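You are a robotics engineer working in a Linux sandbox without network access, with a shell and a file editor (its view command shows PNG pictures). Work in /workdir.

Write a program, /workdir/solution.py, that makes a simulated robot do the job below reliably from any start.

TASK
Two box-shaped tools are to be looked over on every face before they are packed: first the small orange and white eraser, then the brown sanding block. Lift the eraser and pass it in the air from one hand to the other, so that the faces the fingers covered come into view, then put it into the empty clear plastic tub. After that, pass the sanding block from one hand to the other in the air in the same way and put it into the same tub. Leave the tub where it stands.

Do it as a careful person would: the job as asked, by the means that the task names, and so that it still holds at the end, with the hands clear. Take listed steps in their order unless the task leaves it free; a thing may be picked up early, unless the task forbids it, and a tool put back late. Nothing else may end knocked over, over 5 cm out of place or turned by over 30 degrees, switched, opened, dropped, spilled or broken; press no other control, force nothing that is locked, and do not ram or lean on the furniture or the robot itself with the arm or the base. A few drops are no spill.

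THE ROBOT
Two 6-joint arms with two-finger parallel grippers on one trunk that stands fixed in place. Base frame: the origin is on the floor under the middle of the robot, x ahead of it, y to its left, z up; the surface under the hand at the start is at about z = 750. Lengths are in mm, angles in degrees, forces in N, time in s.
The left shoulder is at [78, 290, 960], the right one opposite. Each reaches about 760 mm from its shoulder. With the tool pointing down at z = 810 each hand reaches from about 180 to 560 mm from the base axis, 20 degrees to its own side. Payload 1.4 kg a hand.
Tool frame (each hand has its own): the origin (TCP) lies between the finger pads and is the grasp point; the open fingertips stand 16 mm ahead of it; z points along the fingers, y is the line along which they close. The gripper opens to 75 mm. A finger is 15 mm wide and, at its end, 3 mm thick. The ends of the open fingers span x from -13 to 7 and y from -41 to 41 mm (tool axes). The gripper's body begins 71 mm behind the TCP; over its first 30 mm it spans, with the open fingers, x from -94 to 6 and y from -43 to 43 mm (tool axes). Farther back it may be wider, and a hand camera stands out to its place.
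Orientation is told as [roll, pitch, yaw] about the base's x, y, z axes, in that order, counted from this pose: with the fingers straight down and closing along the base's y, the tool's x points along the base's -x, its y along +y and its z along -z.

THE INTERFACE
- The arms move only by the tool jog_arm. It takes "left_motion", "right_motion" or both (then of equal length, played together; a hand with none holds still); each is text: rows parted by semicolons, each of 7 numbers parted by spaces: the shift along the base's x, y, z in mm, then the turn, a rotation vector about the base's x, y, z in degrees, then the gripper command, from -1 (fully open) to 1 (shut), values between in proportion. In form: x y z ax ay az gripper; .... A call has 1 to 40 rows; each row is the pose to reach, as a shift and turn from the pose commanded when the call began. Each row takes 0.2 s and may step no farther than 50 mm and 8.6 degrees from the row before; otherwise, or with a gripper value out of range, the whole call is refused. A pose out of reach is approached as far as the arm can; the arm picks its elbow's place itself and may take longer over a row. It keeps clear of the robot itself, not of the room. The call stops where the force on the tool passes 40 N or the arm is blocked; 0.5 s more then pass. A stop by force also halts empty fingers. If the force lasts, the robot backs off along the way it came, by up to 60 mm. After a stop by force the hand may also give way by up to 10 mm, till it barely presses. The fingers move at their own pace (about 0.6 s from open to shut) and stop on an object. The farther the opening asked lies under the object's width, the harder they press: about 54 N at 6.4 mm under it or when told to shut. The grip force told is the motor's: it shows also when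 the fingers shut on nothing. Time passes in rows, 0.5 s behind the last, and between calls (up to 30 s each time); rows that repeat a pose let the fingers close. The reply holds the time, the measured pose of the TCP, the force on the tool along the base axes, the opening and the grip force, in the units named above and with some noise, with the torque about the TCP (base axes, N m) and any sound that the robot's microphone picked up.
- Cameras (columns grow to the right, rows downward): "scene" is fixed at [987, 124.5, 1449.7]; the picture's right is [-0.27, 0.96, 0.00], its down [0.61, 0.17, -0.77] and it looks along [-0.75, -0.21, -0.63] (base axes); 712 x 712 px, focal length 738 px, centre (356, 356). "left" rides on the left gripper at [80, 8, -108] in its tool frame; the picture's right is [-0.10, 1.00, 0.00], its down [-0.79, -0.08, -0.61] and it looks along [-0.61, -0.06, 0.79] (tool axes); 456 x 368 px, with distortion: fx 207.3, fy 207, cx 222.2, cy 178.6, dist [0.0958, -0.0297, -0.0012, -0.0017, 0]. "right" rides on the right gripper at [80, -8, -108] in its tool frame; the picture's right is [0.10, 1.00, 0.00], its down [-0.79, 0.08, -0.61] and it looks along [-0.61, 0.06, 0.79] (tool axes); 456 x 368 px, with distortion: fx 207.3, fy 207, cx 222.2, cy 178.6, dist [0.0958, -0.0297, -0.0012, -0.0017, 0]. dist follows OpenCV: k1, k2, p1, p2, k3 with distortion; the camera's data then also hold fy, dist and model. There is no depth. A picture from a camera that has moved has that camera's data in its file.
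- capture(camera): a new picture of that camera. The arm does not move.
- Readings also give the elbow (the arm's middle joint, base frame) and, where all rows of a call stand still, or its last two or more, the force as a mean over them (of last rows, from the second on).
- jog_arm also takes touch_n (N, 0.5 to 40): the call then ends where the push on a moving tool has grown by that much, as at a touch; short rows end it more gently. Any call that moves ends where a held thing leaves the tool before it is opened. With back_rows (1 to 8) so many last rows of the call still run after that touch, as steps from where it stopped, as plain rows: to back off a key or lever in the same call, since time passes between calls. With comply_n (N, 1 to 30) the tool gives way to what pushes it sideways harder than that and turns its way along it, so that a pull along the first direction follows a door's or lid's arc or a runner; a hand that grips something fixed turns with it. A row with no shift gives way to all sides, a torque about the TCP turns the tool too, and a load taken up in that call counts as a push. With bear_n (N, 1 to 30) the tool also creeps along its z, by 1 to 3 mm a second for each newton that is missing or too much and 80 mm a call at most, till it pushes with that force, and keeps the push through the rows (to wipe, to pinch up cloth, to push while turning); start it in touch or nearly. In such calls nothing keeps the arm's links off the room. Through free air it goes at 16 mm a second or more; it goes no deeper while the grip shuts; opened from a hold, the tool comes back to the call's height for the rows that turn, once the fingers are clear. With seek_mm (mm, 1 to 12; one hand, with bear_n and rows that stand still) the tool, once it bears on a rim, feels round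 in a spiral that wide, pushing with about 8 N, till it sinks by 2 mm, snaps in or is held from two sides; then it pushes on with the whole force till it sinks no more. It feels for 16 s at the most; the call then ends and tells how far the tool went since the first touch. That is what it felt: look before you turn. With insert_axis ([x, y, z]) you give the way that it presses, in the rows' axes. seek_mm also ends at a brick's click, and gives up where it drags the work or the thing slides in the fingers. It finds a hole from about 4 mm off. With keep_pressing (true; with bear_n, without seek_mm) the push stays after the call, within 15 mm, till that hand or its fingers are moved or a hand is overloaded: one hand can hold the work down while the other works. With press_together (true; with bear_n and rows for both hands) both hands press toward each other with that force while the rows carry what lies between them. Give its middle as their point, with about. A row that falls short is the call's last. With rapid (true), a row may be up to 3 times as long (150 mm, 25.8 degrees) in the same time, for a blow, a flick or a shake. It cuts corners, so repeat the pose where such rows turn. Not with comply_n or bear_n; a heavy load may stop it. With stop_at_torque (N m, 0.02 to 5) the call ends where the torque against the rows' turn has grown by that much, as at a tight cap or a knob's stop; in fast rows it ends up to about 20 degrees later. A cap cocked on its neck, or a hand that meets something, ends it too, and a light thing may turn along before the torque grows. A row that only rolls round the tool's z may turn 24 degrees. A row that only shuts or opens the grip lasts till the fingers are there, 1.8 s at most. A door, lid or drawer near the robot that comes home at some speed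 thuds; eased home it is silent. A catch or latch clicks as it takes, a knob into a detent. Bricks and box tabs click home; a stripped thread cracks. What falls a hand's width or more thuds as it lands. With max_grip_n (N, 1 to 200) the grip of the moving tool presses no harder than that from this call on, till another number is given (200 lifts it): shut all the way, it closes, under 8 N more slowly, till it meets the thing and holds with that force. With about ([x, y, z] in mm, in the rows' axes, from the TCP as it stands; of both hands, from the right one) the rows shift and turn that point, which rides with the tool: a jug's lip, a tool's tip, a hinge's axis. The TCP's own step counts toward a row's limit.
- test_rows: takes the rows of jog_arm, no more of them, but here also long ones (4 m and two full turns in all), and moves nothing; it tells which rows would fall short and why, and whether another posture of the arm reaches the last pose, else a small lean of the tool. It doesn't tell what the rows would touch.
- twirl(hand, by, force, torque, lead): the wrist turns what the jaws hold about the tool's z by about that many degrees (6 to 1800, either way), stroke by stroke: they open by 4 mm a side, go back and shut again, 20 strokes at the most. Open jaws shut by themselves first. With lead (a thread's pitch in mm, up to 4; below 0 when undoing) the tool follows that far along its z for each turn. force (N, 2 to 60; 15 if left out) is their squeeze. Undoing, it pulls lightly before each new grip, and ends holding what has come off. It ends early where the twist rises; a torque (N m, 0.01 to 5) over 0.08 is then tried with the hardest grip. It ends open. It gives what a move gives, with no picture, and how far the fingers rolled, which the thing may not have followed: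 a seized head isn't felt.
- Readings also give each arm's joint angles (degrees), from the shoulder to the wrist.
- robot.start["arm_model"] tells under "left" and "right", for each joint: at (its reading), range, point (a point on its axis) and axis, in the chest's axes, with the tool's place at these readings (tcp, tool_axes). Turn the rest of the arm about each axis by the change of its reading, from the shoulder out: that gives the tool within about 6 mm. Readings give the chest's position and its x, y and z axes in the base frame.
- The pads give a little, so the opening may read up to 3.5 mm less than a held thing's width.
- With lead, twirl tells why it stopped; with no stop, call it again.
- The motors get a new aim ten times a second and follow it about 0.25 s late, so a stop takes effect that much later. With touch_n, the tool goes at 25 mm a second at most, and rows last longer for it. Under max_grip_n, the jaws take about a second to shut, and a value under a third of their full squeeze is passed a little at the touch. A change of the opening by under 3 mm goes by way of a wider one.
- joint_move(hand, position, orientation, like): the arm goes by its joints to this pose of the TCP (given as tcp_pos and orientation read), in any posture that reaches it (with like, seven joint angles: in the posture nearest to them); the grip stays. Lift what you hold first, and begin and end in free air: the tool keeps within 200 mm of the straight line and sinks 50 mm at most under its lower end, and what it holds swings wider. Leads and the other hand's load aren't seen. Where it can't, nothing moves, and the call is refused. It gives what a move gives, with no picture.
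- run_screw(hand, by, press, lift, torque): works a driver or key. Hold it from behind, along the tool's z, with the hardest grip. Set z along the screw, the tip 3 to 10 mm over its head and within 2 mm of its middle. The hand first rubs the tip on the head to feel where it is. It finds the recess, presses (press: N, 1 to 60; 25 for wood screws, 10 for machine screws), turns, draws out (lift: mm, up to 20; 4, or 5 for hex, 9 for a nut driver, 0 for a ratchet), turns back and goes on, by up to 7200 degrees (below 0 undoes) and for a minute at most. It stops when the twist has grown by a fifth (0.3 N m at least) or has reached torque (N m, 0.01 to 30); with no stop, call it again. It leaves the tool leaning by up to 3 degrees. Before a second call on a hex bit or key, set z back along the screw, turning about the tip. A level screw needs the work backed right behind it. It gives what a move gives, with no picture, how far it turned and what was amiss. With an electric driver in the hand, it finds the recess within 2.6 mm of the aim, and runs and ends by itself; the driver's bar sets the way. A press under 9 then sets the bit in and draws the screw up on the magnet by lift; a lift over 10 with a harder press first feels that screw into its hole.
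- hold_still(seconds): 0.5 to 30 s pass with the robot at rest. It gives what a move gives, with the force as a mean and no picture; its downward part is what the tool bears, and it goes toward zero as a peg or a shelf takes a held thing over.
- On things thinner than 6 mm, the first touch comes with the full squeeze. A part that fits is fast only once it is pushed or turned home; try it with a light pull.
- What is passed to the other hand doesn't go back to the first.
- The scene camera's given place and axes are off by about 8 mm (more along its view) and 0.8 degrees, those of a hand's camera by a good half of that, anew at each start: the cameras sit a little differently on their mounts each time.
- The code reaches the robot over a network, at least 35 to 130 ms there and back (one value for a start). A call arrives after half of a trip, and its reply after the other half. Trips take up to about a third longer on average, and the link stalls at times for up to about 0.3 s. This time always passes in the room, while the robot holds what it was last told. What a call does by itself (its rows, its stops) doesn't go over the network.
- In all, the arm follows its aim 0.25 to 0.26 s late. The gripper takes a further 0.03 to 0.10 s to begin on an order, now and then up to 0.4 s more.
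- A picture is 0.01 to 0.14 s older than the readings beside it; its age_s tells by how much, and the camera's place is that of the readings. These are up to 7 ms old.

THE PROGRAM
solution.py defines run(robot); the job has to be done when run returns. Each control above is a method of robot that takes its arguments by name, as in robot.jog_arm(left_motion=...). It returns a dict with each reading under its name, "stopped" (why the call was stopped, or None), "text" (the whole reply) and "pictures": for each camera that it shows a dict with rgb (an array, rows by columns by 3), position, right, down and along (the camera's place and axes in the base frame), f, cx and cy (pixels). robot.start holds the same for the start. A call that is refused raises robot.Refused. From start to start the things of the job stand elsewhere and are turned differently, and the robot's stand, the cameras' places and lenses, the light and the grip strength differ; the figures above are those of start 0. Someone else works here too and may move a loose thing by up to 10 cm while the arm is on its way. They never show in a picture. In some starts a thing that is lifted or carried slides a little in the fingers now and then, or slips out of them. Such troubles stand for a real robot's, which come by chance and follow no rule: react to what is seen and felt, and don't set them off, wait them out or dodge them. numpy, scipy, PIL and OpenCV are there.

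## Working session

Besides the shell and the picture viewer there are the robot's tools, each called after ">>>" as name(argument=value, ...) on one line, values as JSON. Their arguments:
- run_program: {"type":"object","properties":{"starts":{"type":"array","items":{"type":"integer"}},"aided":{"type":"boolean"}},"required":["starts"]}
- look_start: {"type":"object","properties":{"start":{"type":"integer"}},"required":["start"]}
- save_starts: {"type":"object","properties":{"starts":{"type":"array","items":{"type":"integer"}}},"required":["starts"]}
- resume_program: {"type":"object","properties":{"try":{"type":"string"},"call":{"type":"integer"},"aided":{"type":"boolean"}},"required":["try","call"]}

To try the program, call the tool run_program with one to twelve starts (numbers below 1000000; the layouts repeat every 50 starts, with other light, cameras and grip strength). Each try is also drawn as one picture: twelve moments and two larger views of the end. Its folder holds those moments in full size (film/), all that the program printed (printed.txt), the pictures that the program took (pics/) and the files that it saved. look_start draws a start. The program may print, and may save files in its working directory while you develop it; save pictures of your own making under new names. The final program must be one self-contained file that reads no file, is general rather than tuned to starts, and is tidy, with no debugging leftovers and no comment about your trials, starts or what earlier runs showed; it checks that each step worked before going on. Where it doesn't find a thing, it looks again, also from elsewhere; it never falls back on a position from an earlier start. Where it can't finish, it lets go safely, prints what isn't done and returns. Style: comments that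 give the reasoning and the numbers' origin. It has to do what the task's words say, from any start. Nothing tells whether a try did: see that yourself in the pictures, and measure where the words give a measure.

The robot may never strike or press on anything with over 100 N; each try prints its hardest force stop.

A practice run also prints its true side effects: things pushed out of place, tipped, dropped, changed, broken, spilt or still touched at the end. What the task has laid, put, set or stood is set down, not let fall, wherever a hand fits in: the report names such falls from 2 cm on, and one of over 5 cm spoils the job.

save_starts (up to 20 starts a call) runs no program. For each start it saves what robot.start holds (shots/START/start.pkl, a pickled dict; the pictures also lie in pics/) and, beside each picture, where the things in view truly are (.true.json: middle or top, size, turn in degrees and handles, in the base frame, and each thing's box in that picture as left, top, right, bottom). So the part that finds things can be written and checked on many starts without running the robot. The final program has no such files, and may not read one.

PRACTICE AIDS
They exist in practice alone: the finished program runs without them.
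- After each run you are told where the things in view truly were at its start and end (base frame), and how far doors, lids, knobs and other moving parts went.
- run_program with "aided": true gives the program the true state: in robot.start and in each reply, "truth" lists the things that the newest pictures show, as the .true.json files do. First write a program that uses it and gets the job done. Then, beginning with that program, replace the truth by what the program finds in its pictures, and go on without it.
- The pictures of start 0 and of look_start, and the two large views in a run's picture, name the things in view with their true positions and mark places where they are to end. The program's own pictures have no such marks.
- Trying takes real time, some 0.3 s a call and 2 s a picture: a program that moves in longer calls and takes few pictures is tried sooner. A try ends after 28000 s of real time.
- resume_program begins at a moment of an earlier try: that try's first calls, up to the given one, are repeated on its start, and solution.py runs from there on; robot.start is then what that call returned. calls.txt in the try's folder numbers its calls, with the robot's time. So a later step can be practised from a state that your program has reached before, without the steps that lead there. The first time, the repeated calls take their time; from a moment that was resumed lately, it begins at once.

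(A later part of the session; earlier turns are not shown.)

View /workdir/dev/m0.jpg

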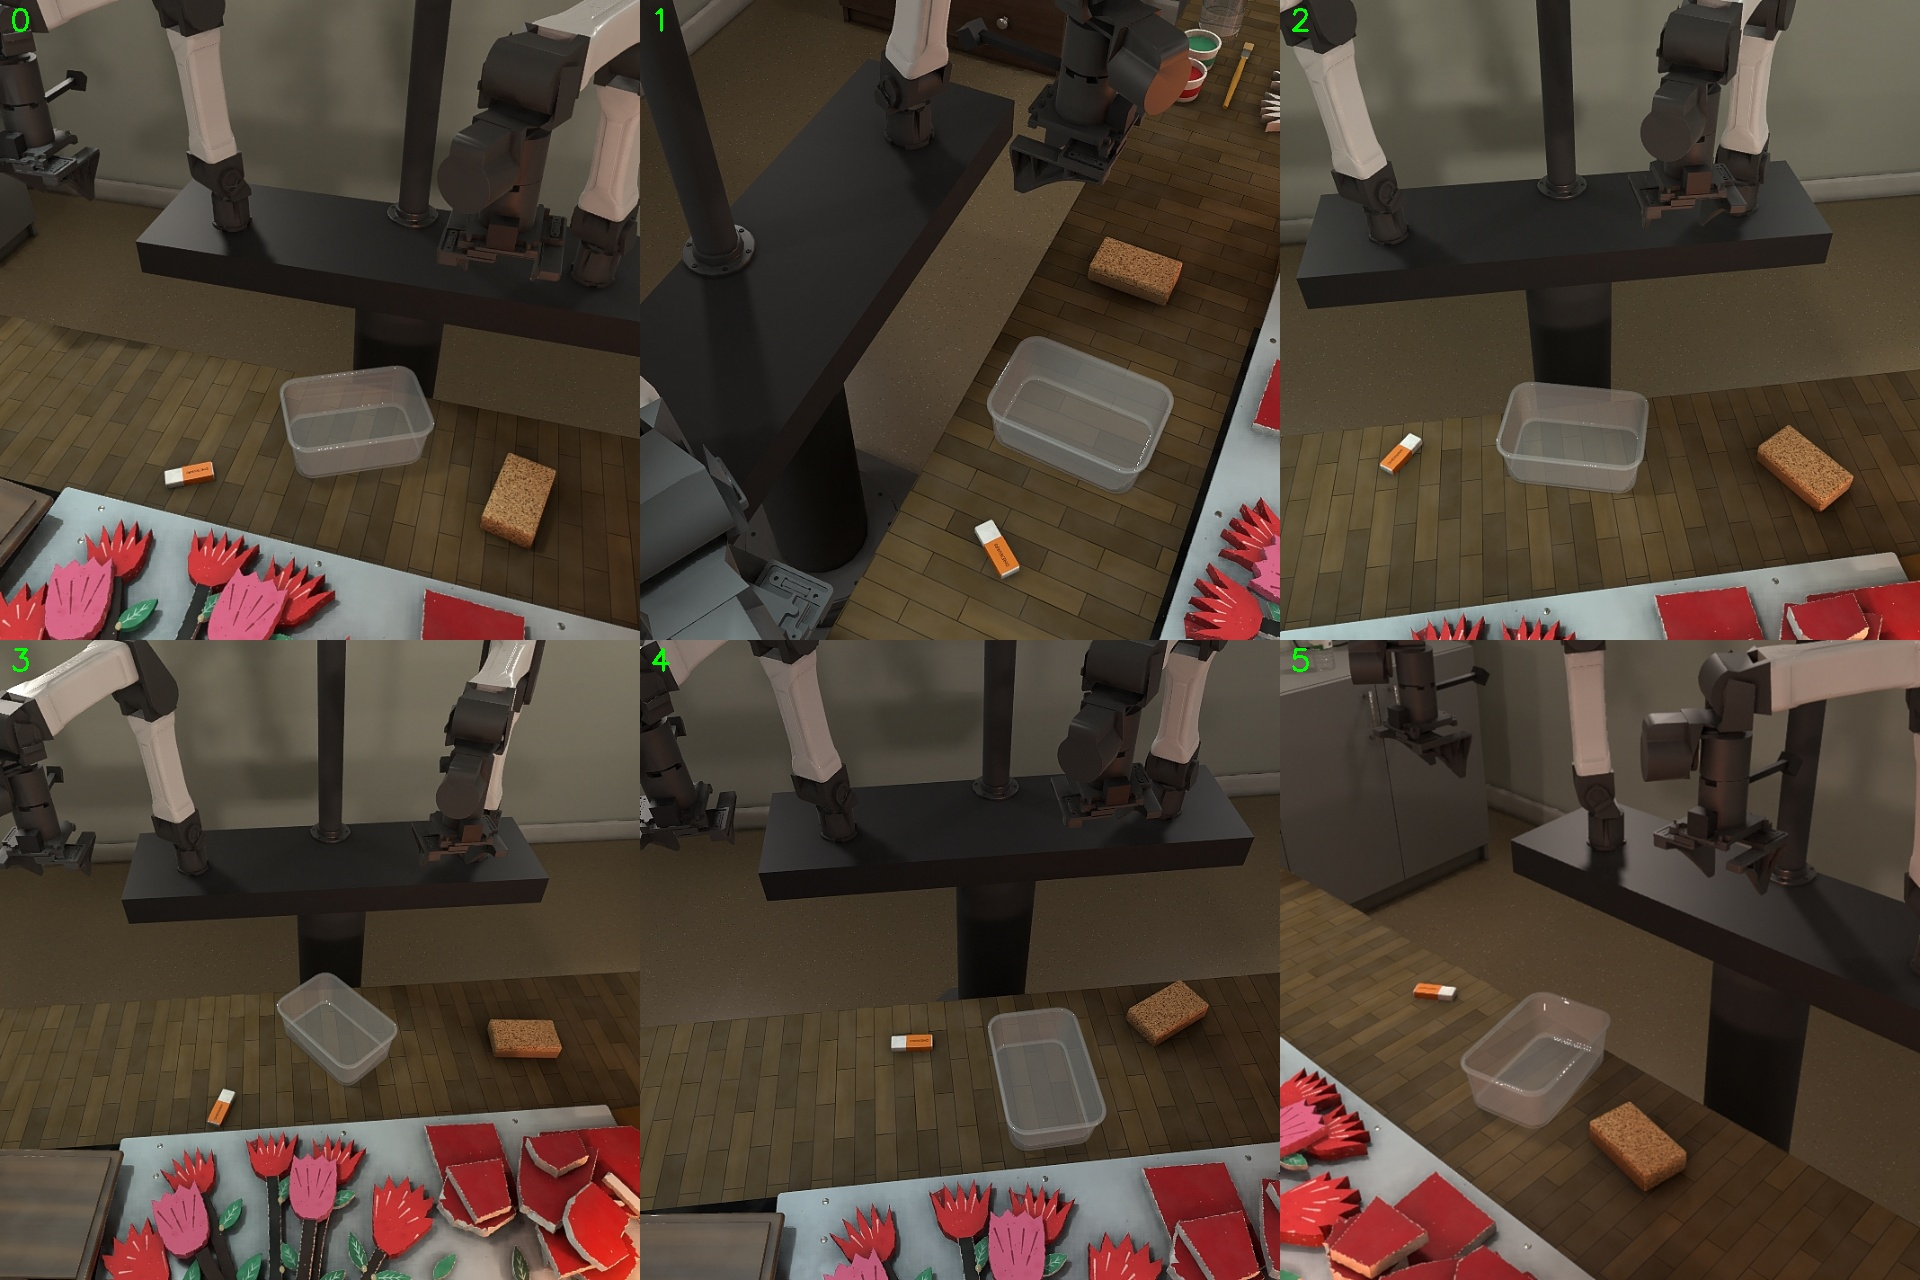

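View /workdir/dev/m6.jpg

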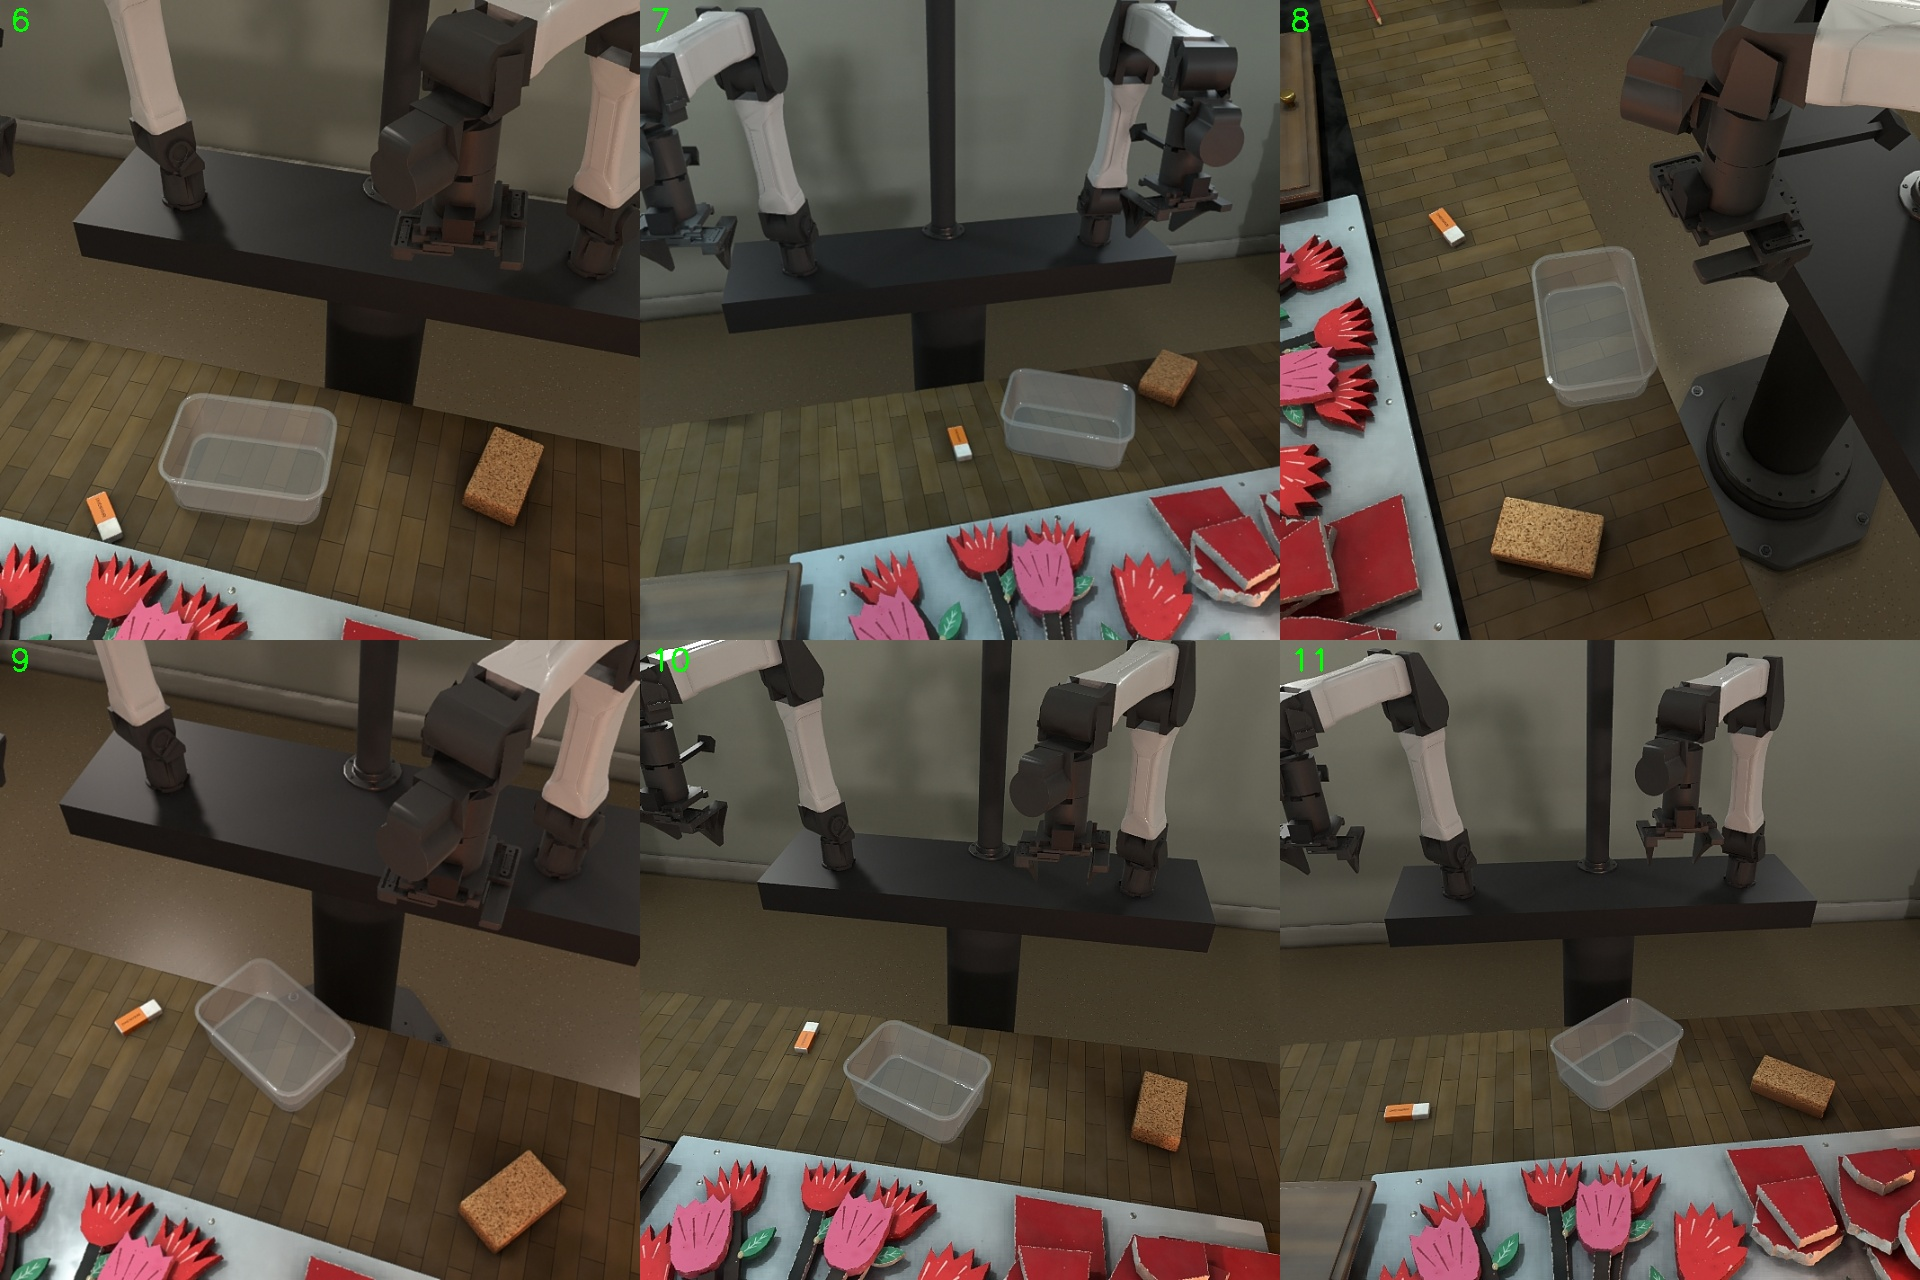

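View /workdir/dev/m30.jpg

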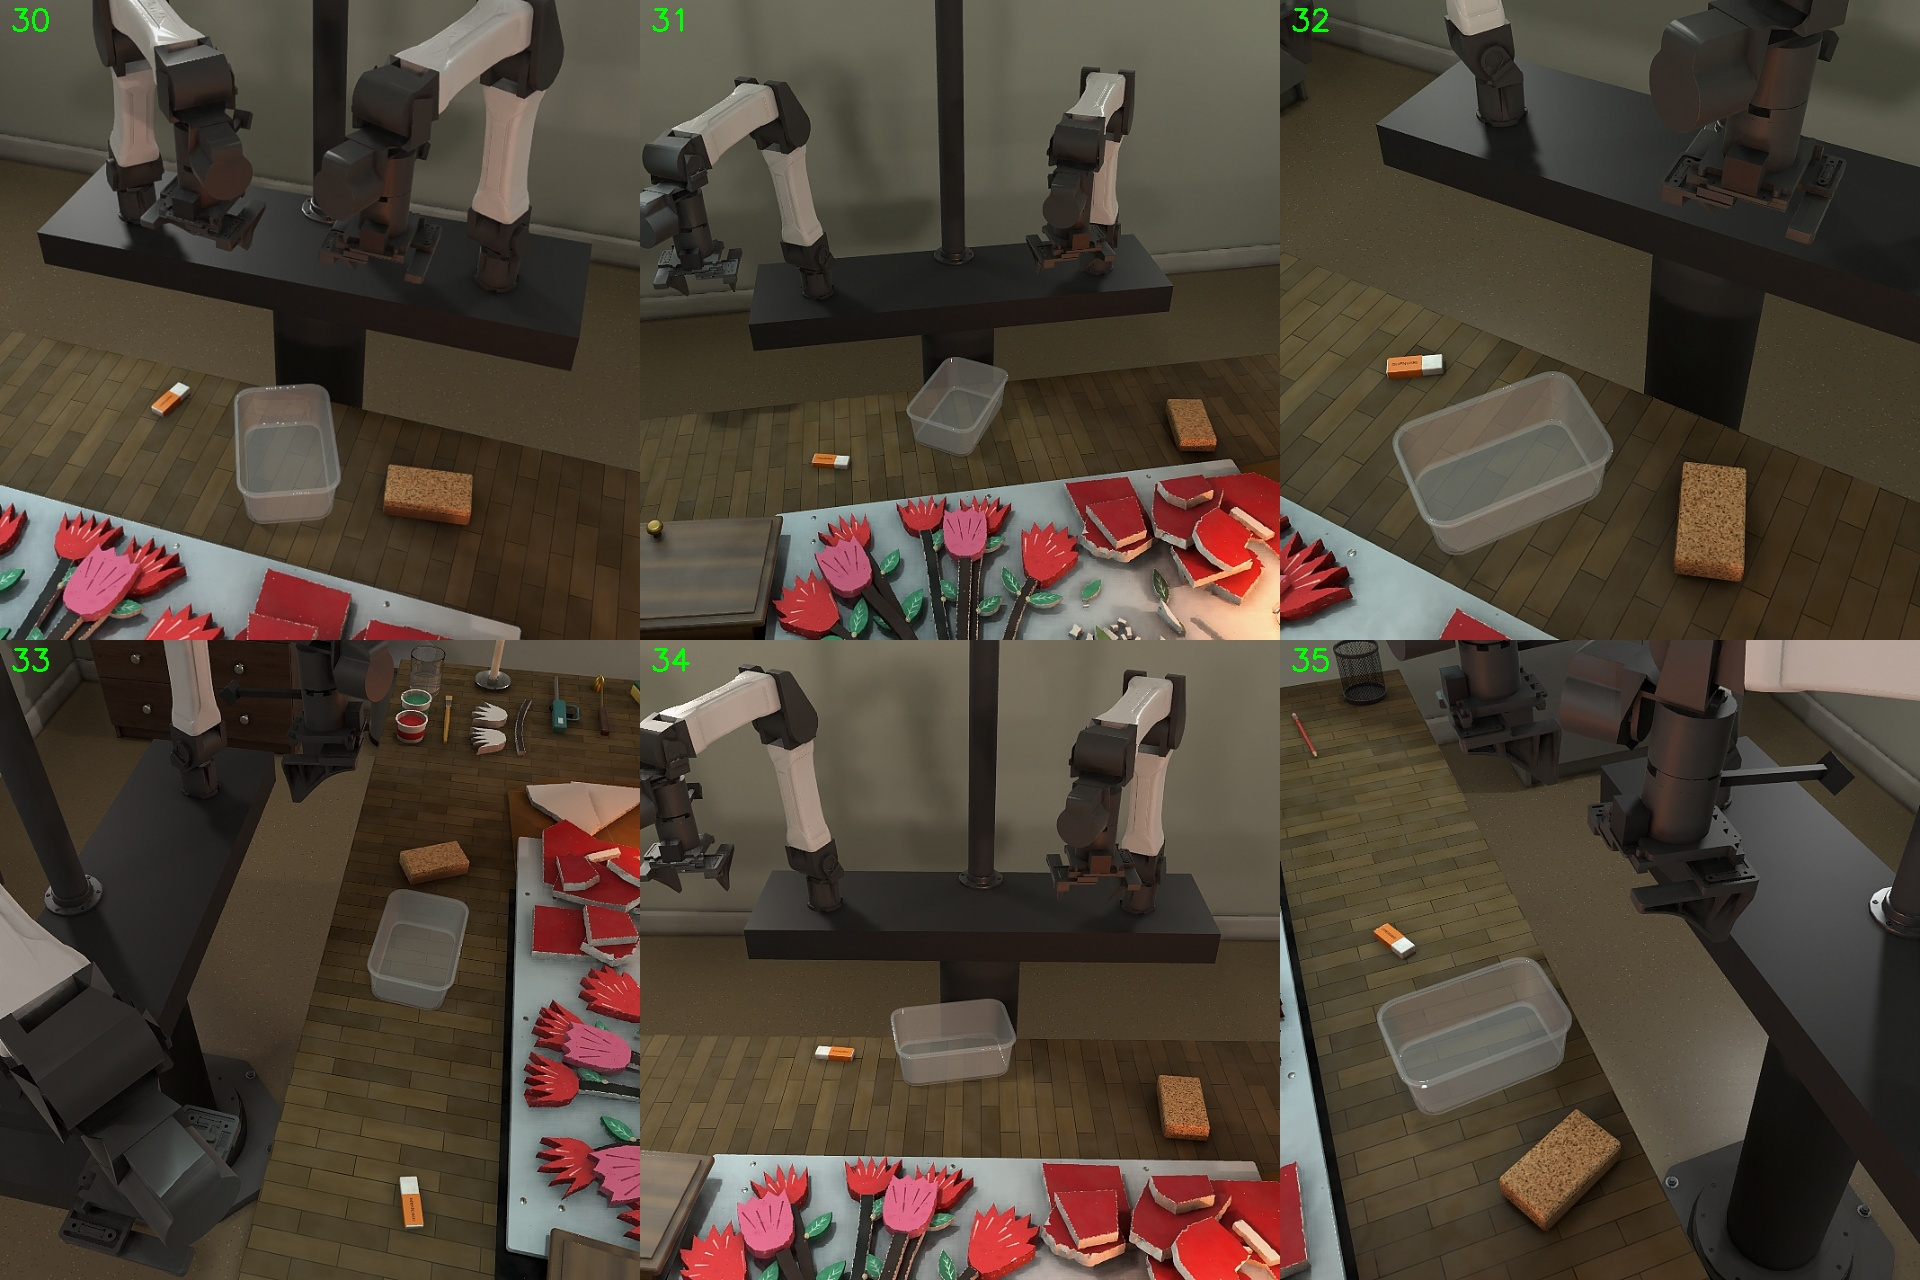

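```bash
cd /workdir; python3 -c "
import cv2, numpy as np
a=[cv2.resize(cv2.imread(f'shots/{s}/pics/000_{c}.png'),None,fx=1.6,fy=1.6,interpolation=cv2.INTER_CUBIC) for s,c in [(1,'left'),(7,'right'),(12,'right'),(30,'left')]]
print([x.shape for x in a])
h=min(x.shape[0] for x in a); w=min(x.shape[1] for x in a)
a=[x[:h,:w] for x in a]
cv2.imwrite('dev/a.jpg',np.vstack([np.hstack(a[:2]),np.hstack(a[2:])]))
def crop(s,x0,y0,x1,y1):
    im=cv2.imread(f'shots/{s}/pics/000_scene.png')[y0:y1,x0:x1]
    im=(255*(im/255.)**0.55).astype(np.uint8)
    return cv2.resize(im,(600,600),interpolation=cv2.INTER_CUBIC)
cv2.imwrite('dev/b.jpg',np.hstack([crop(35,300,20,660,380),crop(1,340,0,620,280),crop(5,370,20,670,320)]))
import pickle
for s in range(0,40,3):
    d=pickle.load(open(f'shots/{s}/start.pkl','rb'))
    for c in ['left','right']:
        p=d['pictures'][c]; print(s,c,p['rgb'].shape,p['f'],p['fy'],p['cx'],p['cy'],p['dist'],p['model'])
"
```

```text
[(589, 730, 3), (589, 730, 3), (589, 730, 3), (589, 730, 3)]
0 left (368, 456, 3) 207.3 207.0 222.2 178.6 [ 0.0958 -0.0297 -0.0012 -0.0017  0.    ] radial
0 right (368, 456, 3) 207.3 207.0 222.2 178.6 [ 0.0958 -0.0297 -0.0012 -0.0017  0.    ] radial
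3 left (368, 456, 3) 207.3 207.0 222.2 178.6 [ 0.0958 -0.0297 -0.0012 -0.0017  0.    ] radial
3 right (368, 456, 3) 207.3 207.0 222.2 178.6 [ 0.0958 -0.0297 -0.0012 -0.0017  0.    ] radial
6 left (368, 456, 3) 207.3 207.0 222.2 178.6 [ 0.0958 -0.0297 -0.0012 -0.0017  0.    ] radial
6 right (368, 456, 3) 207.3 207.0 222.2 178.6 [ 0.0958 -0.0297 -0.0012 -0.0017  0.    ] radial
9 left (368, 456, 3) 207.3 207.0 222.2 178.6 [ 0.0958 -0.0297 -0.0012 -0.0017  0.    ] radial
9 right (368, 456, 3) 207.3 207.0 222.2 178.6 [ 0.0958 -0.0297 -0.0012 -0.0017  0.    ] radial
12 left (368, 456, 3) 207.3 207.0 222.2 178.6 [ 0.0958 -0.0297 -0.0012 -0.0017  0.    ] radial
12 right (368, 456, 3) 207.3 207.0 222.2 178.6 [ 0.0958 -0.0297 -0.0012 -0.0017  0.    ] radial
15 left (368, 456, 3) 207.3 207.0 222.2 178.6 [ 0.0958 -0.0297 -0.0012 -0.0017  0.    ] radial
15 right (368, 456, 3) 207.3 207.0 222.2 178.6 [ 0.0958 -0.0297 -0.0012 -0.0017  0.    ] radial
18 left (368, 456, 3) 207.3 207.0 222.2 178.6 [ 0.0958 -0.0297 -0.0012 -0.0017  0.    ] radial
18 right (368, 456, 3) 207.3 207.0 222.2 178.6 [ 0.0958 -0.0297 -0.0012 -0.0017  0.    ] radial
21 left (368, 456, 3) 207.3 207.0 222.2 178.6 [ 0.0958 -0.0297 -0.0012 -0.0017  0.    ] radial
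21 right (368, 456, 3) 207.3 207.0 222.2 178.6 [ 0.0958 -0.0297 -0.0012 -0.0017  0.    ] radial
24 left (368, 456, 3) 207.3 207.0 222.2 178.6 [ 0.0958 -0.0297 -0.0012 -0.0017  0.    ] radial
24 right (368, 456, 3) 207.3 207.0 222.2 178.6 [ 0.0958 -0.0297 -0.0012 -0.0017  0.    ] radial
27 left (368, 456, 3) 207.3 207.0 222.2 178.6 [ 0.0958 -0.0297 -0.0012 -0.0017  0.    ] radial
27 right (368, 456, 3) 207.3 207.0 222.2 178.6 [ 0.0958 -0.0297 -0.0012 -0.0017  0.    ] radial
30 left (368, 456, 3) 207.3 207.0 222.2 178.6 [ 0.0958 -0.0297 -0.0012 -0.0017  0.    ] radial
30 right (368, 456, 3) 207.3 207.0 222.2 178.6 [ 0.0958 -0.0297 -0.0012 -0.0017  0.    ] radial
33 left (368, 456, 3) 207.3 207.0 222.2 178.6 [ 0.0958 -0.0297 -0.0012 -0.0017  0.    ] radial
33 right (368, 456, 3) 207.3 207.0 222.2 178.6 [ 0.0958 -0.0297 -0.0012 -0.0017  0.    ] radial
36 left (368, 456, 3) 207.3 207.0 222.2 178.6 [ 0.0958 -0.0297 -0.0012 -0.0017  0.    ] radial
36 right (368, 456, 3) 207.3 207.0 222.2 178.6 [ 0.0958 -0.0297 -0.0012 -0.0017  0.    ] radial
39 left (368, 456, 3) 207.3 207.0 222.2 178.6 [ 0.0958 -0.0297 -0.0012 -0.0017  0.    ] radial
39 right (368, 456, 3) 207.3 207.0 222.2 178.6 [ 0.0958 -0.0297 -0.0012 -0.0017  0.    ] radial
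```

View /workdir/dev/a.jpg

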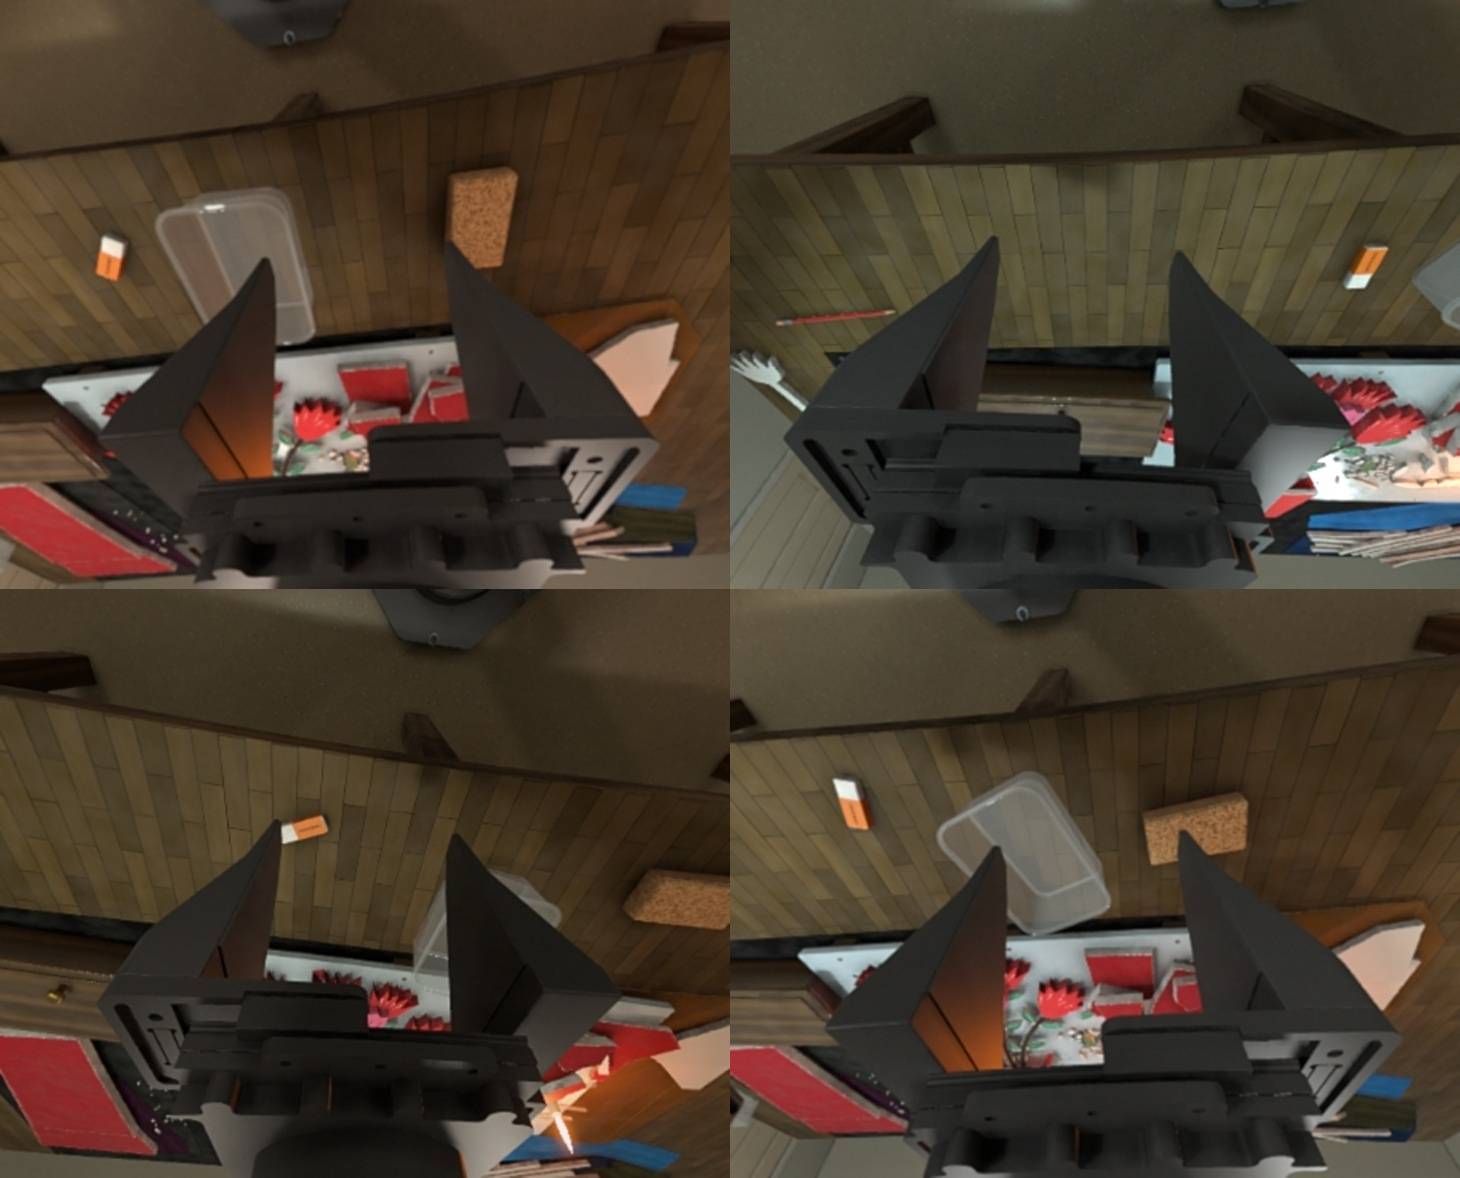

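View /workdir/dev/b.jpg

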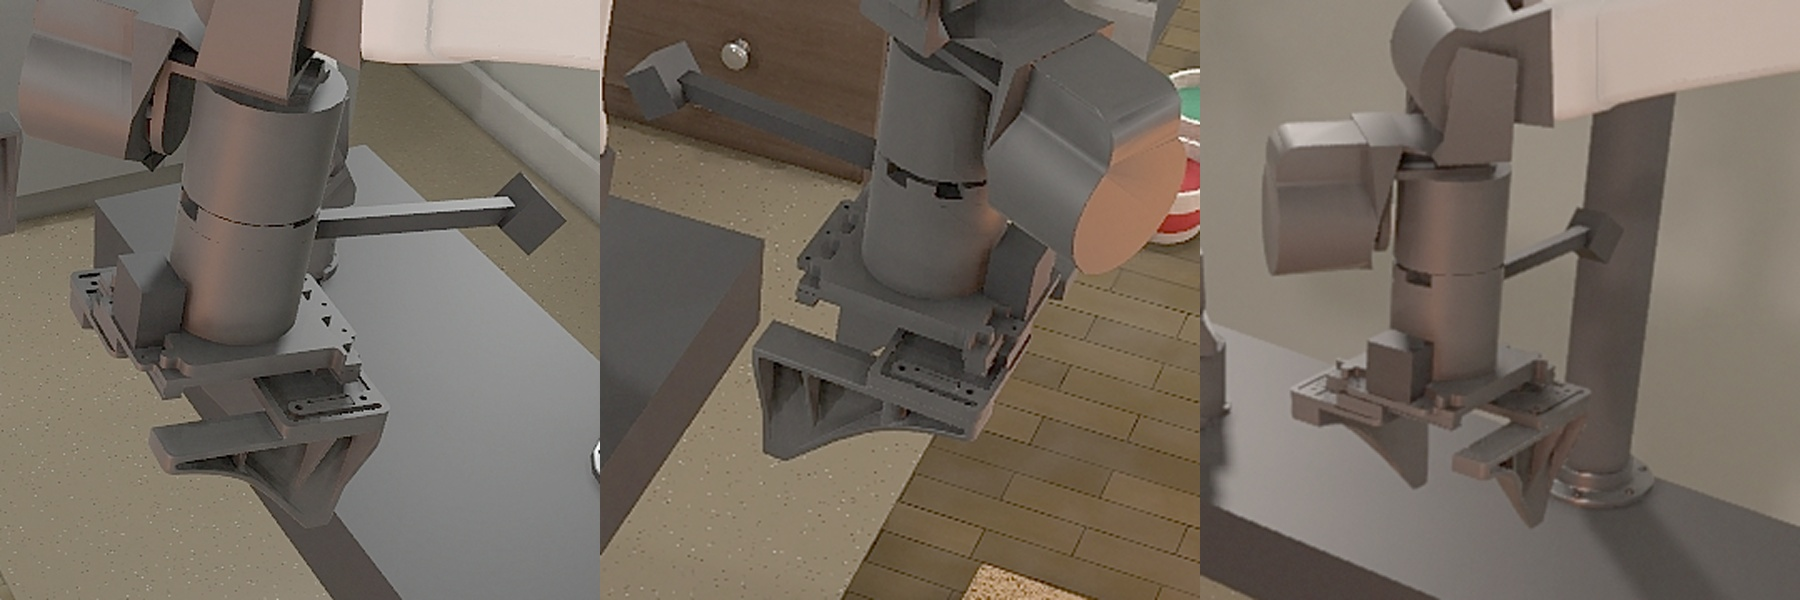

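```bash
cd /workdir; cat > dev/kin.py <<'E'
import numpy as np, pickle
from scipy.spatial.transform import Rotation as Rot
def rotm(v):
    v=np.asarray(v,float); a=np.linalg.norm(v)
    if a<1e-12: return np.eye(3)
    k=v/a; K=np.array([[0,-k[2],k[1]],[k[2],0,-k[0]],[-k[1],k[0],0]])
    return np.eye(3)+np.sin(a)*K+(1-np.cos(a))*K@K
def rotv(R): return Rot.from_matrix(R).as_rotvec()
IDX=[0,1,3,4,5,6]
class Arm:
    def __init__(s,start,side):
        m=start['arm_model'][side]; C=np.array(start['chest axes']).T; c=np.array(start['chest position'])
        s.q0=np.radians(np.array(m['at'])[IDX]); s.lim=np.radians(np.array(m['range'])[IDX])
        s.pt=np.array(m['point'])[IDX]@C.T+c; ax=np.array(m['axis'])[IDX]@C.T; s.ax=ax/np.linalg.norm(ax,axis=1)[:,None]
        s.p0=C@np.array(m['tcp'])+c; s.R0=Rot.from_matrix(C@np.array(m['tool_axes']).T).as_matrix()
    def fk(s,q):
        R=np.eye(3);t=np.zeros(3);pts=[];axs=[]
        for i in range(6):
            pts.append(R@s.pt[i]+t);axs.append(R@s.ax[i])
            Ri=rotm(s.ax[i]*(q[i]-s.q0[i])); t=t+R@(s.pt[i]-Ri@s.pt[i]); R=R@Ri
        return R@s.p0+t,R@s.R0,np.array(pts),np.array(axs)
    def ik(s,p,R,q=None,n=40):
        q=np.array(s.q0 if q is None else q,float)
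        for _ in range(n):
            pp,RR,pts,axs=s.fk(q)
            e=np.r_[p-pp,200*rotv(R@RR.T)]
            if np.linalg.norm(e)<0.3: return q,True
            J=np.vstack([np.cross(axs,pp-pts).T,200*axs.T])
            dq=np.linalg.solve(J.T@J+25*np.eye(6),J.T@e)
            dq*=min(1,0.5/np.abs(dq).max())
            q=np.clip(q+dq,s.lim[:,0],s.lim[:,1])
        return q,False
    def margin(s,q): return np.degrees(np.minimum(q-s.lim[:,0],s.lim[:,1]-q))
E
cat > dev/search.py <<'E'
from kin import *
st=pickle.load(open('../shots/0/start.pkl','rb'))
A=Arm(st,'right');B=Arm(st,'left')
rng=np.random.default_rng(0)
res=[]
import sys
for it in range(5000):
    # giver tool orientation
    Rb=Rot.random(random_state=rng).as_matrix()
    if Rb[2,2]>0.2: continue
    p=np.array([rng.uniform(400,520),rng.uniform(-80,80),rng.uniform(900,980)])
    xa,ya,za=Rb.T
    qa,ok=A.ik(p-15*xa,Rb,n=25)
    if not ok or A.margin(qa).min()<8: continue
    for sg in (1,-1):
      for anti in (1,-1):
        zb=sg*ya
        if zb[2]>0.2: continue
        xb=-xa*anti
        RB=np.c_[xb,np.cross(zb,xb),zb]
        qb,ok=B.ik(p+15*xa,RB,n=25)
        if not ok: continue
        res.append((min(A.margin(qa).min(),B.margin(qb).min()),anti,p,xa,za,zb,np.degrees(qa),np.degrees(qb)))
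np.set_printoptions(precision=2,suppress=True,linewidth=220)
for anti in (1,-1):
    r=sorted([x for x in res if x[1]==anti],key=lambda x:-x[0])
    print('anti',anti,len(r))
    for x in r[:14]: print(round(x[0]),x[2].round(),'xa',x[3],'za',x[4],'zb',x[5],x[6].round(),x[7].round())
E
cd dev; time python3 search.py
```

```text
anti 1 25
16 [402.  74. 967.] xa [ 0.55 -0.64  0.54] za [ 0.82  0.29 -0.49] zb [-0.16 -0.71 -0.68] [  65.   25.  111.   -8.  128. -102.] [ 20.  33.  70.  69.  44. -37.]
13 [431. -67. 973.] xa [0.15 0.31 0.94] za [-0.12  0.95 -0.29] zb [ 0.98  0.07 -0.18] [  8.  35. 102.  39.  17. 105.] [ 59.  24. 107. -19. 151.  37.]
13 [457.  15. 902.] xa [-0.01  0.56 -0.83] za [ 0.93 -0.3  -0.21] zb [-0.36 -0.77 -0.52] [ 54.  31. 113. -20. 158.  64.] [15. 62. 59. 75. 33. 85.]
12 [430.  44. 924.] xa [-0.21  0.74 -0.64] za [ 0.9  -0.1  -0.41] zb [-0.37 -0.66 -0.65] [ 54.  22. 111.  -1. 142.  81.] [ 14.  47.  74.  76.  43. 100.]
11 [412.  15. 923.] xa [ 0.09  0.5  -0.86] za [ 0.96 -0.29 -0.07] zb [-0.28 -0.82 -0.5 ] [ 61.  27. 124. -45. 167.  47.] [17. 44. 88. 52. 30. 90.]
11 [453. -77. 958.] xa [0.09 0.42 0.9 ] za [-0.04  0.91 -0.42] zb [ 0.99 -0.01 -0.1 ] [  7.  34. 101.  35.  25. 107.] [ 56.  29. 112. -40. 146.  34.]
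10 [415.  45. 931.] xa [ 0.4  -0.63  0.67] za [ 0.9   0.14 -0.41] zb [-0.16 -0.77 -0.62] [  63.   33.  116.  -21.  138. -108.] [ 22.  35.  76.  56.  40. -43.]
10 [437. -76. 978.] xa [-0.01  0.94  0.34] za [ 0.03  0.34 -0.94] zb [1.   0.   0.03] [ 17.  24.  83.  66.  72. 108.] [ 57.  30. 125. -68. 147.  68.]
9 [453. -39. 903.] xa [0.6  0.45 0.67] za [-0.36  0.89 -0.28] zb [ 0.72  0.08 -0.69] [ 12.  59.  74.  79.  19. 102.] [ 47.  33.  85.  30. 125.  65.]
9 [454.  38. 965.] xa [ 0.02  0.8  -0.6 ] za [ 0.97 -0.16 -0.18] zb [-0.24 -0.58 -0.78] [ 54.  22. 117. -27. 152.  72.] [15. 45. 61. 79. 52. 97.]
8 [438.  20. 952.] xa [ 0.49 -0.63  0.6 ] za [ 0.86  0.22 -0.47] zb [-0.16 -0.75 -0.65] [  57.   24.  120.  -18.  127. -110.] [ 24.  45.  55.  67.  42. -34.]
8 [412.  49. 909.] xa [ 0.62 -0.33  0.71] za [ 0.72 -0.11 -0.68] zb [-0.3  -0.94 -0.17] [  63.   39.   92.   31.  134. -102.] [ 15.  54.  65.  79.  10. -65.]
8 [517.  15. 935.] xa [-0.36  0.26 -0.89] za [ 0.89 -0.18 -0.42] zb [-0.27 -0.95 -0.17] [ 45.  34.  87.   8. 139.  42.] [ 13.  70.  49.  75.  10. 100.]
7 [427. -10. 938.] xa [ 0.23 -0.86 -0.46] za [-0.15  0.44 -0.89] zb [ 0.96  0.27 -0.03] [ 35.  44.  52.  76.  64. -68.] [  62.   53.  102.  -58.  167. -111.]
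anti -1 167
59 [498. -66. 973.] xa [-0.7  -0.24 -0.67] za [ 0.41  0.63 -0.66] zb [ 0.58 -0.74 -0.34] [19. 25. 83. 29. 63.  0.] [ 33.  27. 105. -21.  72.  38.]
59 [470.  54. 909.] xa [-0.76  0.17 -0.63] za [ 0.53  0.72 -0.44] zb [ 0.38 -0.67 -0.64] [ 31.  30. 106. -18.  70.  35.] [ 21.  22. 109.   5.  61.   8.]
57 [463. -31. 905.] xa [-0.69 -0.06 -0.73] za [ 0.56  0.6  -0.58] zb [ 0.47 -0.8  -0.38] [ 26.  20. 112.  -5.  73.  15.] [ 30.  28. 118. -31.  62.  26.]
53 [458.  73. 930.] xa [-0.81  0.06 -0.58] za [ 0.34  0.86 -0.39] zb [ 0.47 -0.51 -0.72] [ 30.  33.  99. -14.  55.  34.] [ 23.  15. 110.  13.  73.  16.]
52 [426. -60. 938.] xa [-0.73 -0.25 -0.63] za [ 0.37  0.63 -0.68] zb [ 0.57 -0.74 -0.37] [ 23.  15. 105.  19.  64.   4.] [ 38.  20. 123. -31.  77.  42.]
51 [493.  39. 961.] xa [-0.58  0.49 -0.65] za [ 0.76  0.6  -0.23] zb [ 0.28 -0.63 -0.73] [ 32.  23. 117. -37.  83.  47.] [ 23.  28.  82.  35.  62. -15.]
50 [468.  46. 958.] xa [-0.81 -0.26 -0.53] za [ 0.15  0.78 -0.61] zb [ 0.56 -0.58 -0.59] [28. 40. 67. 34. 52. 12.] [ 24.  13. 114.   1.  73.  36.]
50 [503. -72. 961.] xa [-0.85 -0.1  -0.52] za [ 0.4   0.51 -0.76] zb [ 0.34 -0.85 -0.4 ] [19. 31. 75. 38. 69. 12.] [29. 35. 91. -7. 54. 38.]
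50 [494. -32. 922.] xa [-0.51  0.34 -0.79] za [ 0.82  0.48 -0.32] zb [ 0.27 -0.81 -0.53] [ 27.  19. 125. -36.  86.  33.] [27. 34. 93.  4. 54. -5.]
49 [413.   1. 972.] xa [-0.83  0.34 -0.44] za [ 0.55  0.65 -0.53] zb [ 0.1  -0.68 -0.73] [ 29.   9. 117.  -2.  72.  47.] [29. 23. 88. 39. 57.  7.]
47 [494. -12. 947.] xa [-0.52 -0.33 -0.79] za [ 0.26  0.82 -0.52] zb [ 0.81 -0.47 -0.34] [22. 31. 86. 17. 49. -9.] [ 36.  21. 120. -31.  95.  35.]
47 [433.   3. 920.] xa [-0.58  0.06 -0.82] za [ 0.59  0.72 -0.36] zb [ 0.57 -0.69 -0.45] [ 30.  16. 127. -30.  71.  21.] [ 32.  15. 128. -26.  74.  15.]
47 [457.  37. 910.] xa [-0.6   0.09 -0.79] za [ 0.7   0.53 -0.47] zb [ 0.38 -0.84 -0.38] [ 38.  22. 114. -18.  90.  26.] [ 20.  23. 123. -25.  49.   9.]
45 [443.  75. 909.] xa [-0.97  0.06 -0.22] za [ 0.2   0.68 -0.71] zb [ 0.1  -0.73 -0.67] [32. 41. 77. 25. 63. 41.] [15. 29. 98. 31. 47. 15.]
real	0m28.012s
user	0m28.008s
sys	0m0.068s
```

```bash
cd /workdir/dev; cat > search2.py <<'E'
from kin import *
from scipy.optimize import minimize
st=pickle.load(open('../shots/0/start.pkl','rb'))
A=Arm(st,'right');B=Arm(st,'left')
np.set_printoptions(precision=2,suppress=True,linewidth=220)
def poses(v,sg,th,ph):
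    p=v[:3]*100; Ro=rotm(v[3:6])   # columns L,W,-T  (giver's tool axes when untilted)
    RA=Ro@rotm([0,np.radians(th),0])
    xb=-Ro[:,0]; zb=sg*Ro[:,1]; RB=np.c_[xb,np.cross(zb,xb),zb]@rotm([0,np.radians(ph),0])
    return p-15*Ro[:,0],RA,p+15*Ro[:,0],RB
seeds=[([402,74,967],[.55,-.64,.54],[.82,.29,-.49],[-.16,-.71,-.68]),([431,-67,973],[.15,.31,.94],[-.12,.95,-.29],[.98,.07,-.18]),([430,44,924],[-.21,.74,-.64],[.9,-.1,-.41],[-.37,-.66,-.65]),([437,-76,978],[0,.94,.34],[.03,.34,-.94],[1,0,0]),([427,-10,938],[.23,-.86,-.46],[-.15,.44,-.89],[.96,.27,0])]
for th,ph in [(0,0),(-15,0),(15,0),(0,-12),(0,12)]:
  print('th',th,'ph',ph)
  for p,xa,za,zb in seeds:
    xa,za=np.array(xa),np.array(za); Ro=Rot.from_matrix(np.c_[xa,np.cross(za,xa),za]).as_matrix(); sg=np.sign(Ro[:,1]@zb)
    v0=np.r_[np.array(p)/100,rotv(Ro)]
    pa,RA,pb,RB=poses(v0,sg,th,ph); qa,_=A.ik(pa,RA); qb,_=B.ik(pb,RB)
    x0=np.r_[v0,qa,qb,0]
    def eq(x):
        pa,RA,pb,RB=poses(x[:6],sg,th,ph); a=A.fk(x[6:12]); b=B.fk(x[12:18])
        return np.r_[(a[0]-pa)/100,rotv(a[1]@RA.T),(b[0]-pb)/100,rotv(b[1]@RB.T)]
    def ine(x): return np.r_[x[6:12]-A.lim[:,0],A.lim[:,1]-x[6:12],x[12:18]-B.lim[:,0],B.lim[:,1]-x[12:18]]-x[18]
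    r=minimize(lambda x:-x[18],x0,constraints=[dict(type='eq',fun=eq),dict(type='ineq',fun=ine)],bounds=[(4.3,5.2),(-2,2),(8.8,9.5)]+[(None,None)]*16,method='SLSQP',options=dict(maxiter=60))
    x=r.x; pa,RA,pb,RB=poses(x[:6],sg,th,ph)
    print(round(np.degrees(x[18])),(x[:3]*100).round(),'xa',RA[:,0],'za',RA[:,2],'zb',RB[:,2],np.degrees(x[6:12]).round(),np.degrees(x[12:18]).round())
E
time python3 search2.py
```

```text
th 0 ph 0
27 [430. 200. 880.] xa [ 0.16 -0.97 -0.19] za [0.98 0.14 0.11] zb [ 0.08  0.2  -0.98] [ 70.  84.  51. -59. 151. -91.] [ 28.  35.  85.  61. 103. -54.]
35 [ 515. -200.  880.] xa [0.02 0.6  0.8 ] za [ 0.08  0.79 -0.6 ] zb [ 1.   -0.08  0.03] [-9. 52. 80. 53. 37. 83.] [ 57.  66.  75. -53. 143.  35.]
35 [514. 200. 880.] xa [-0.03  0.6  -0.8 ] za [1.   0.08 0.03] zb [ 0.08 -0.79 -0.6 ] [ 57.  65.  75. -53. 143.  35.] [-9. 52. 80. 53. 37. 83.]
35 [ 515. -200.  880.] xa [0.02 0.6  0.8 ] za [ 0.08  0.79 -0.6 ] zb [ 1.   -0.08  0.03] [-9. 52. 80. 53. 37. 83.] [ 57.  66.  75. -53. 143.  35.]
27 [ 430. -200.  880.] xa [-0.16 -0.97  0.19] za [ 0.08 -0.2  -0.98] zb [ 0.98 -0.14  0.11] [ 28.  35.  85.  61. 103. -54.] [ 70.  84.  51. -59. 151. -91.]
th -15 ph 0
28 [430. 200. 880.] xa [ 0.17 -0.96 -0.2 ] za [0.98 0.15 0.12] zb [ 0.08  0.22 -0.97] [ 69.  84.  52. -59. 150. -90.] [ 29.  33.  89.  60. 103. -66.]
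35 [ 520. -200.  880.] xa [0.03 0.6  0.8 ] za [ 0.07  0.8  -0.6 ] zb [ 1.   -0.08  0.02] [-8. 53. 78. 53. 37. 83.] [ 58.  67.  68. -48. 143.  20.]
29 [430. 200. 880.] xa [-0.2   0.46 -0.86] za [ 0.98  0.06 -0.2 ] zb [-0.04 -0.88 -0.47] [ 64.  52.  82. -22. 149.  48.] [-12.  44. 102.  59.  31.  89.]
35 [ 520. -200.  880.] xa [0.03 0.6  0.8 ] za [ 0.07  0.8  -0.6 ] zb [ 1.   -0.08  0.02] [-8. 53. 78. 53. 37. 83.] [ 58.  67.  68. -48. 143.  20.]
33 [ 430. -200.  880.] xa [-0.24 -0.96 -0.11] za [ 0.07  0.1  -0.99] zb [ 0.97 -0.25  0.04] [ 21.  29.  90.  55.  86. -55.] [ 69.  75.  66. -55. 145. -85.]
th 15 ph 0
26 [430. 200. 880.] xa [ 0.15 -0.97 -0.18] za [0.99 0.13 0.11] zb [ 0.09  0.19 -0.98] [ 70.  84.  51. -59. 152. -92.] [ 26.  37.  82.  62. 102. -41.]
35 [ 495. -200.  880.] xa [0.07 0.6  0.8 ] za [ 0.06  0.8  -0.6 ] zb [ 1.   -0.09 -0.02] [-10.  48.  86.  53.  37.  83.] [ 58.  62.  83. -53. 143.  53.]
40 [482. 200. 880.] xa [-0.18  0.65 -0.74] za [ 0.98  0.18 -0.07] zb [ 0.09 -0.74 -0.67] [ 58.  56.  88. -48. 138.  47.] [-9. 44. 91. 48. 42. 78.]
35 [ 495. -200.  880.] xa [0.07 0.6  0.8 ] za [ 0.06  0.8  -0.6 ] zb [ 1.   -0.09 -0.02] [-10.  48.  86.  53.  37.  83.] [ 58.  62.  83. -53. 143.  53.]
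21 [ 430. -200.  880.] xa [-0.06 -0.98  0.2 ] za [ 0.01 -0.2  -0.98] zb [ 1.   -0.06  0.02] [ 27.  37.  81.  67. 100. -59.] [ 70.  86.  43. -42. 157. -97.]
th 0 ph -12
32 [430. 200. 880.] xa [ 0.24 -0.96 -0.15] za [0.97 0.23 0.06] zb [ 0.07 -0.04 -1.  ] [ 69.  77.  64. -56. 146. -86.] [ 22.  30.  89.  56.  89. -55.]
31 [ 520. -200.  884.] xa [0.14 0.53 0.83] za [ 0.06  0.84 -0.54] zb [ 1.   -0.01  0.09] [-9. 54. 77. 57. 33. 87.] [ 58.  70.  67. -57. 147.  26.]
35 [520. 200. 880.] xa [-0.01  0.42 -0.91] za [1.   0.07 0.03] zb [ 0.08 -0.8  -0.6 ] [ 58.  67.  70. -49. 143.  23.] [-8. 53. 78. 53. 37. 83.]
31 [ 520. -200.  884.] xa [0.14 0.53 0.83] za [ 0.06  0.84 -0.54] zb [ 1.   -0.01  0.09] [-9. 54. 77. 57. 33. 87.] [ 58.  70.  67. -57. 147.  26.]
28 [ 430. -200.  880.] xa [ 0.04 -0.97  0.22] za [ 0.08 -0.22 -0.97] zb [ 0.98 -0.15  0.12] [ 29.  33.  88.  60. 103. -64.] [ 69.  84.  52. -59. 150. -90.]
th 0 ph 12
22 [430. 200. 880.] xa [ 0.07 -1.    0.01] za [1.   0.07 0.04] zb [ 0.02  0.2  -0.98] [ 70.  86.  45. -46. 156. -96.] [ 27.  37.  82.  66. 101. -58.]
39 [ 491. -200.  880.] xa [-0.07  0.66  0.75] za [ 0.09  0.75 -0.66] zb [ 0.99 -0.16 -0.05] [-9. 46. 88. 49. 41. 79.] [ 58.  58.  85. -49. 139.  45.]
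35 [499. 200. 880.] xa [-0.07  0.75 -0.66] za [ 1.    0.09 -0.01] zb [ 0.06 -0.8  -0.6 ] [ 58.  62.  82. -53. 143.  50.] [-9. 49. 85. 53. 37. 83.]
39 [ 491. -200.  880.] xa [-0.07  0.66  0.75] za [ 0.09  0.75 -0.66] zb [ 0.99 -0.16 -0.05] [-9. 46. 88. 49. 41. 79.] [ 58.  58.  85. -49. 139.  45.]
26 [ 430. -200.  880.] xa [-0.35 -0.92  0.15] za [ 0.09 -0.19 -0.98] zb [ 0.99 -0.13  0.11] [ 26.  36.  82.  62. 102. -43.] [ 70.  84.  51. -59. 152. -92.]
real	0m6.842s
user	0m13.134s
sys	0m0.060s
```

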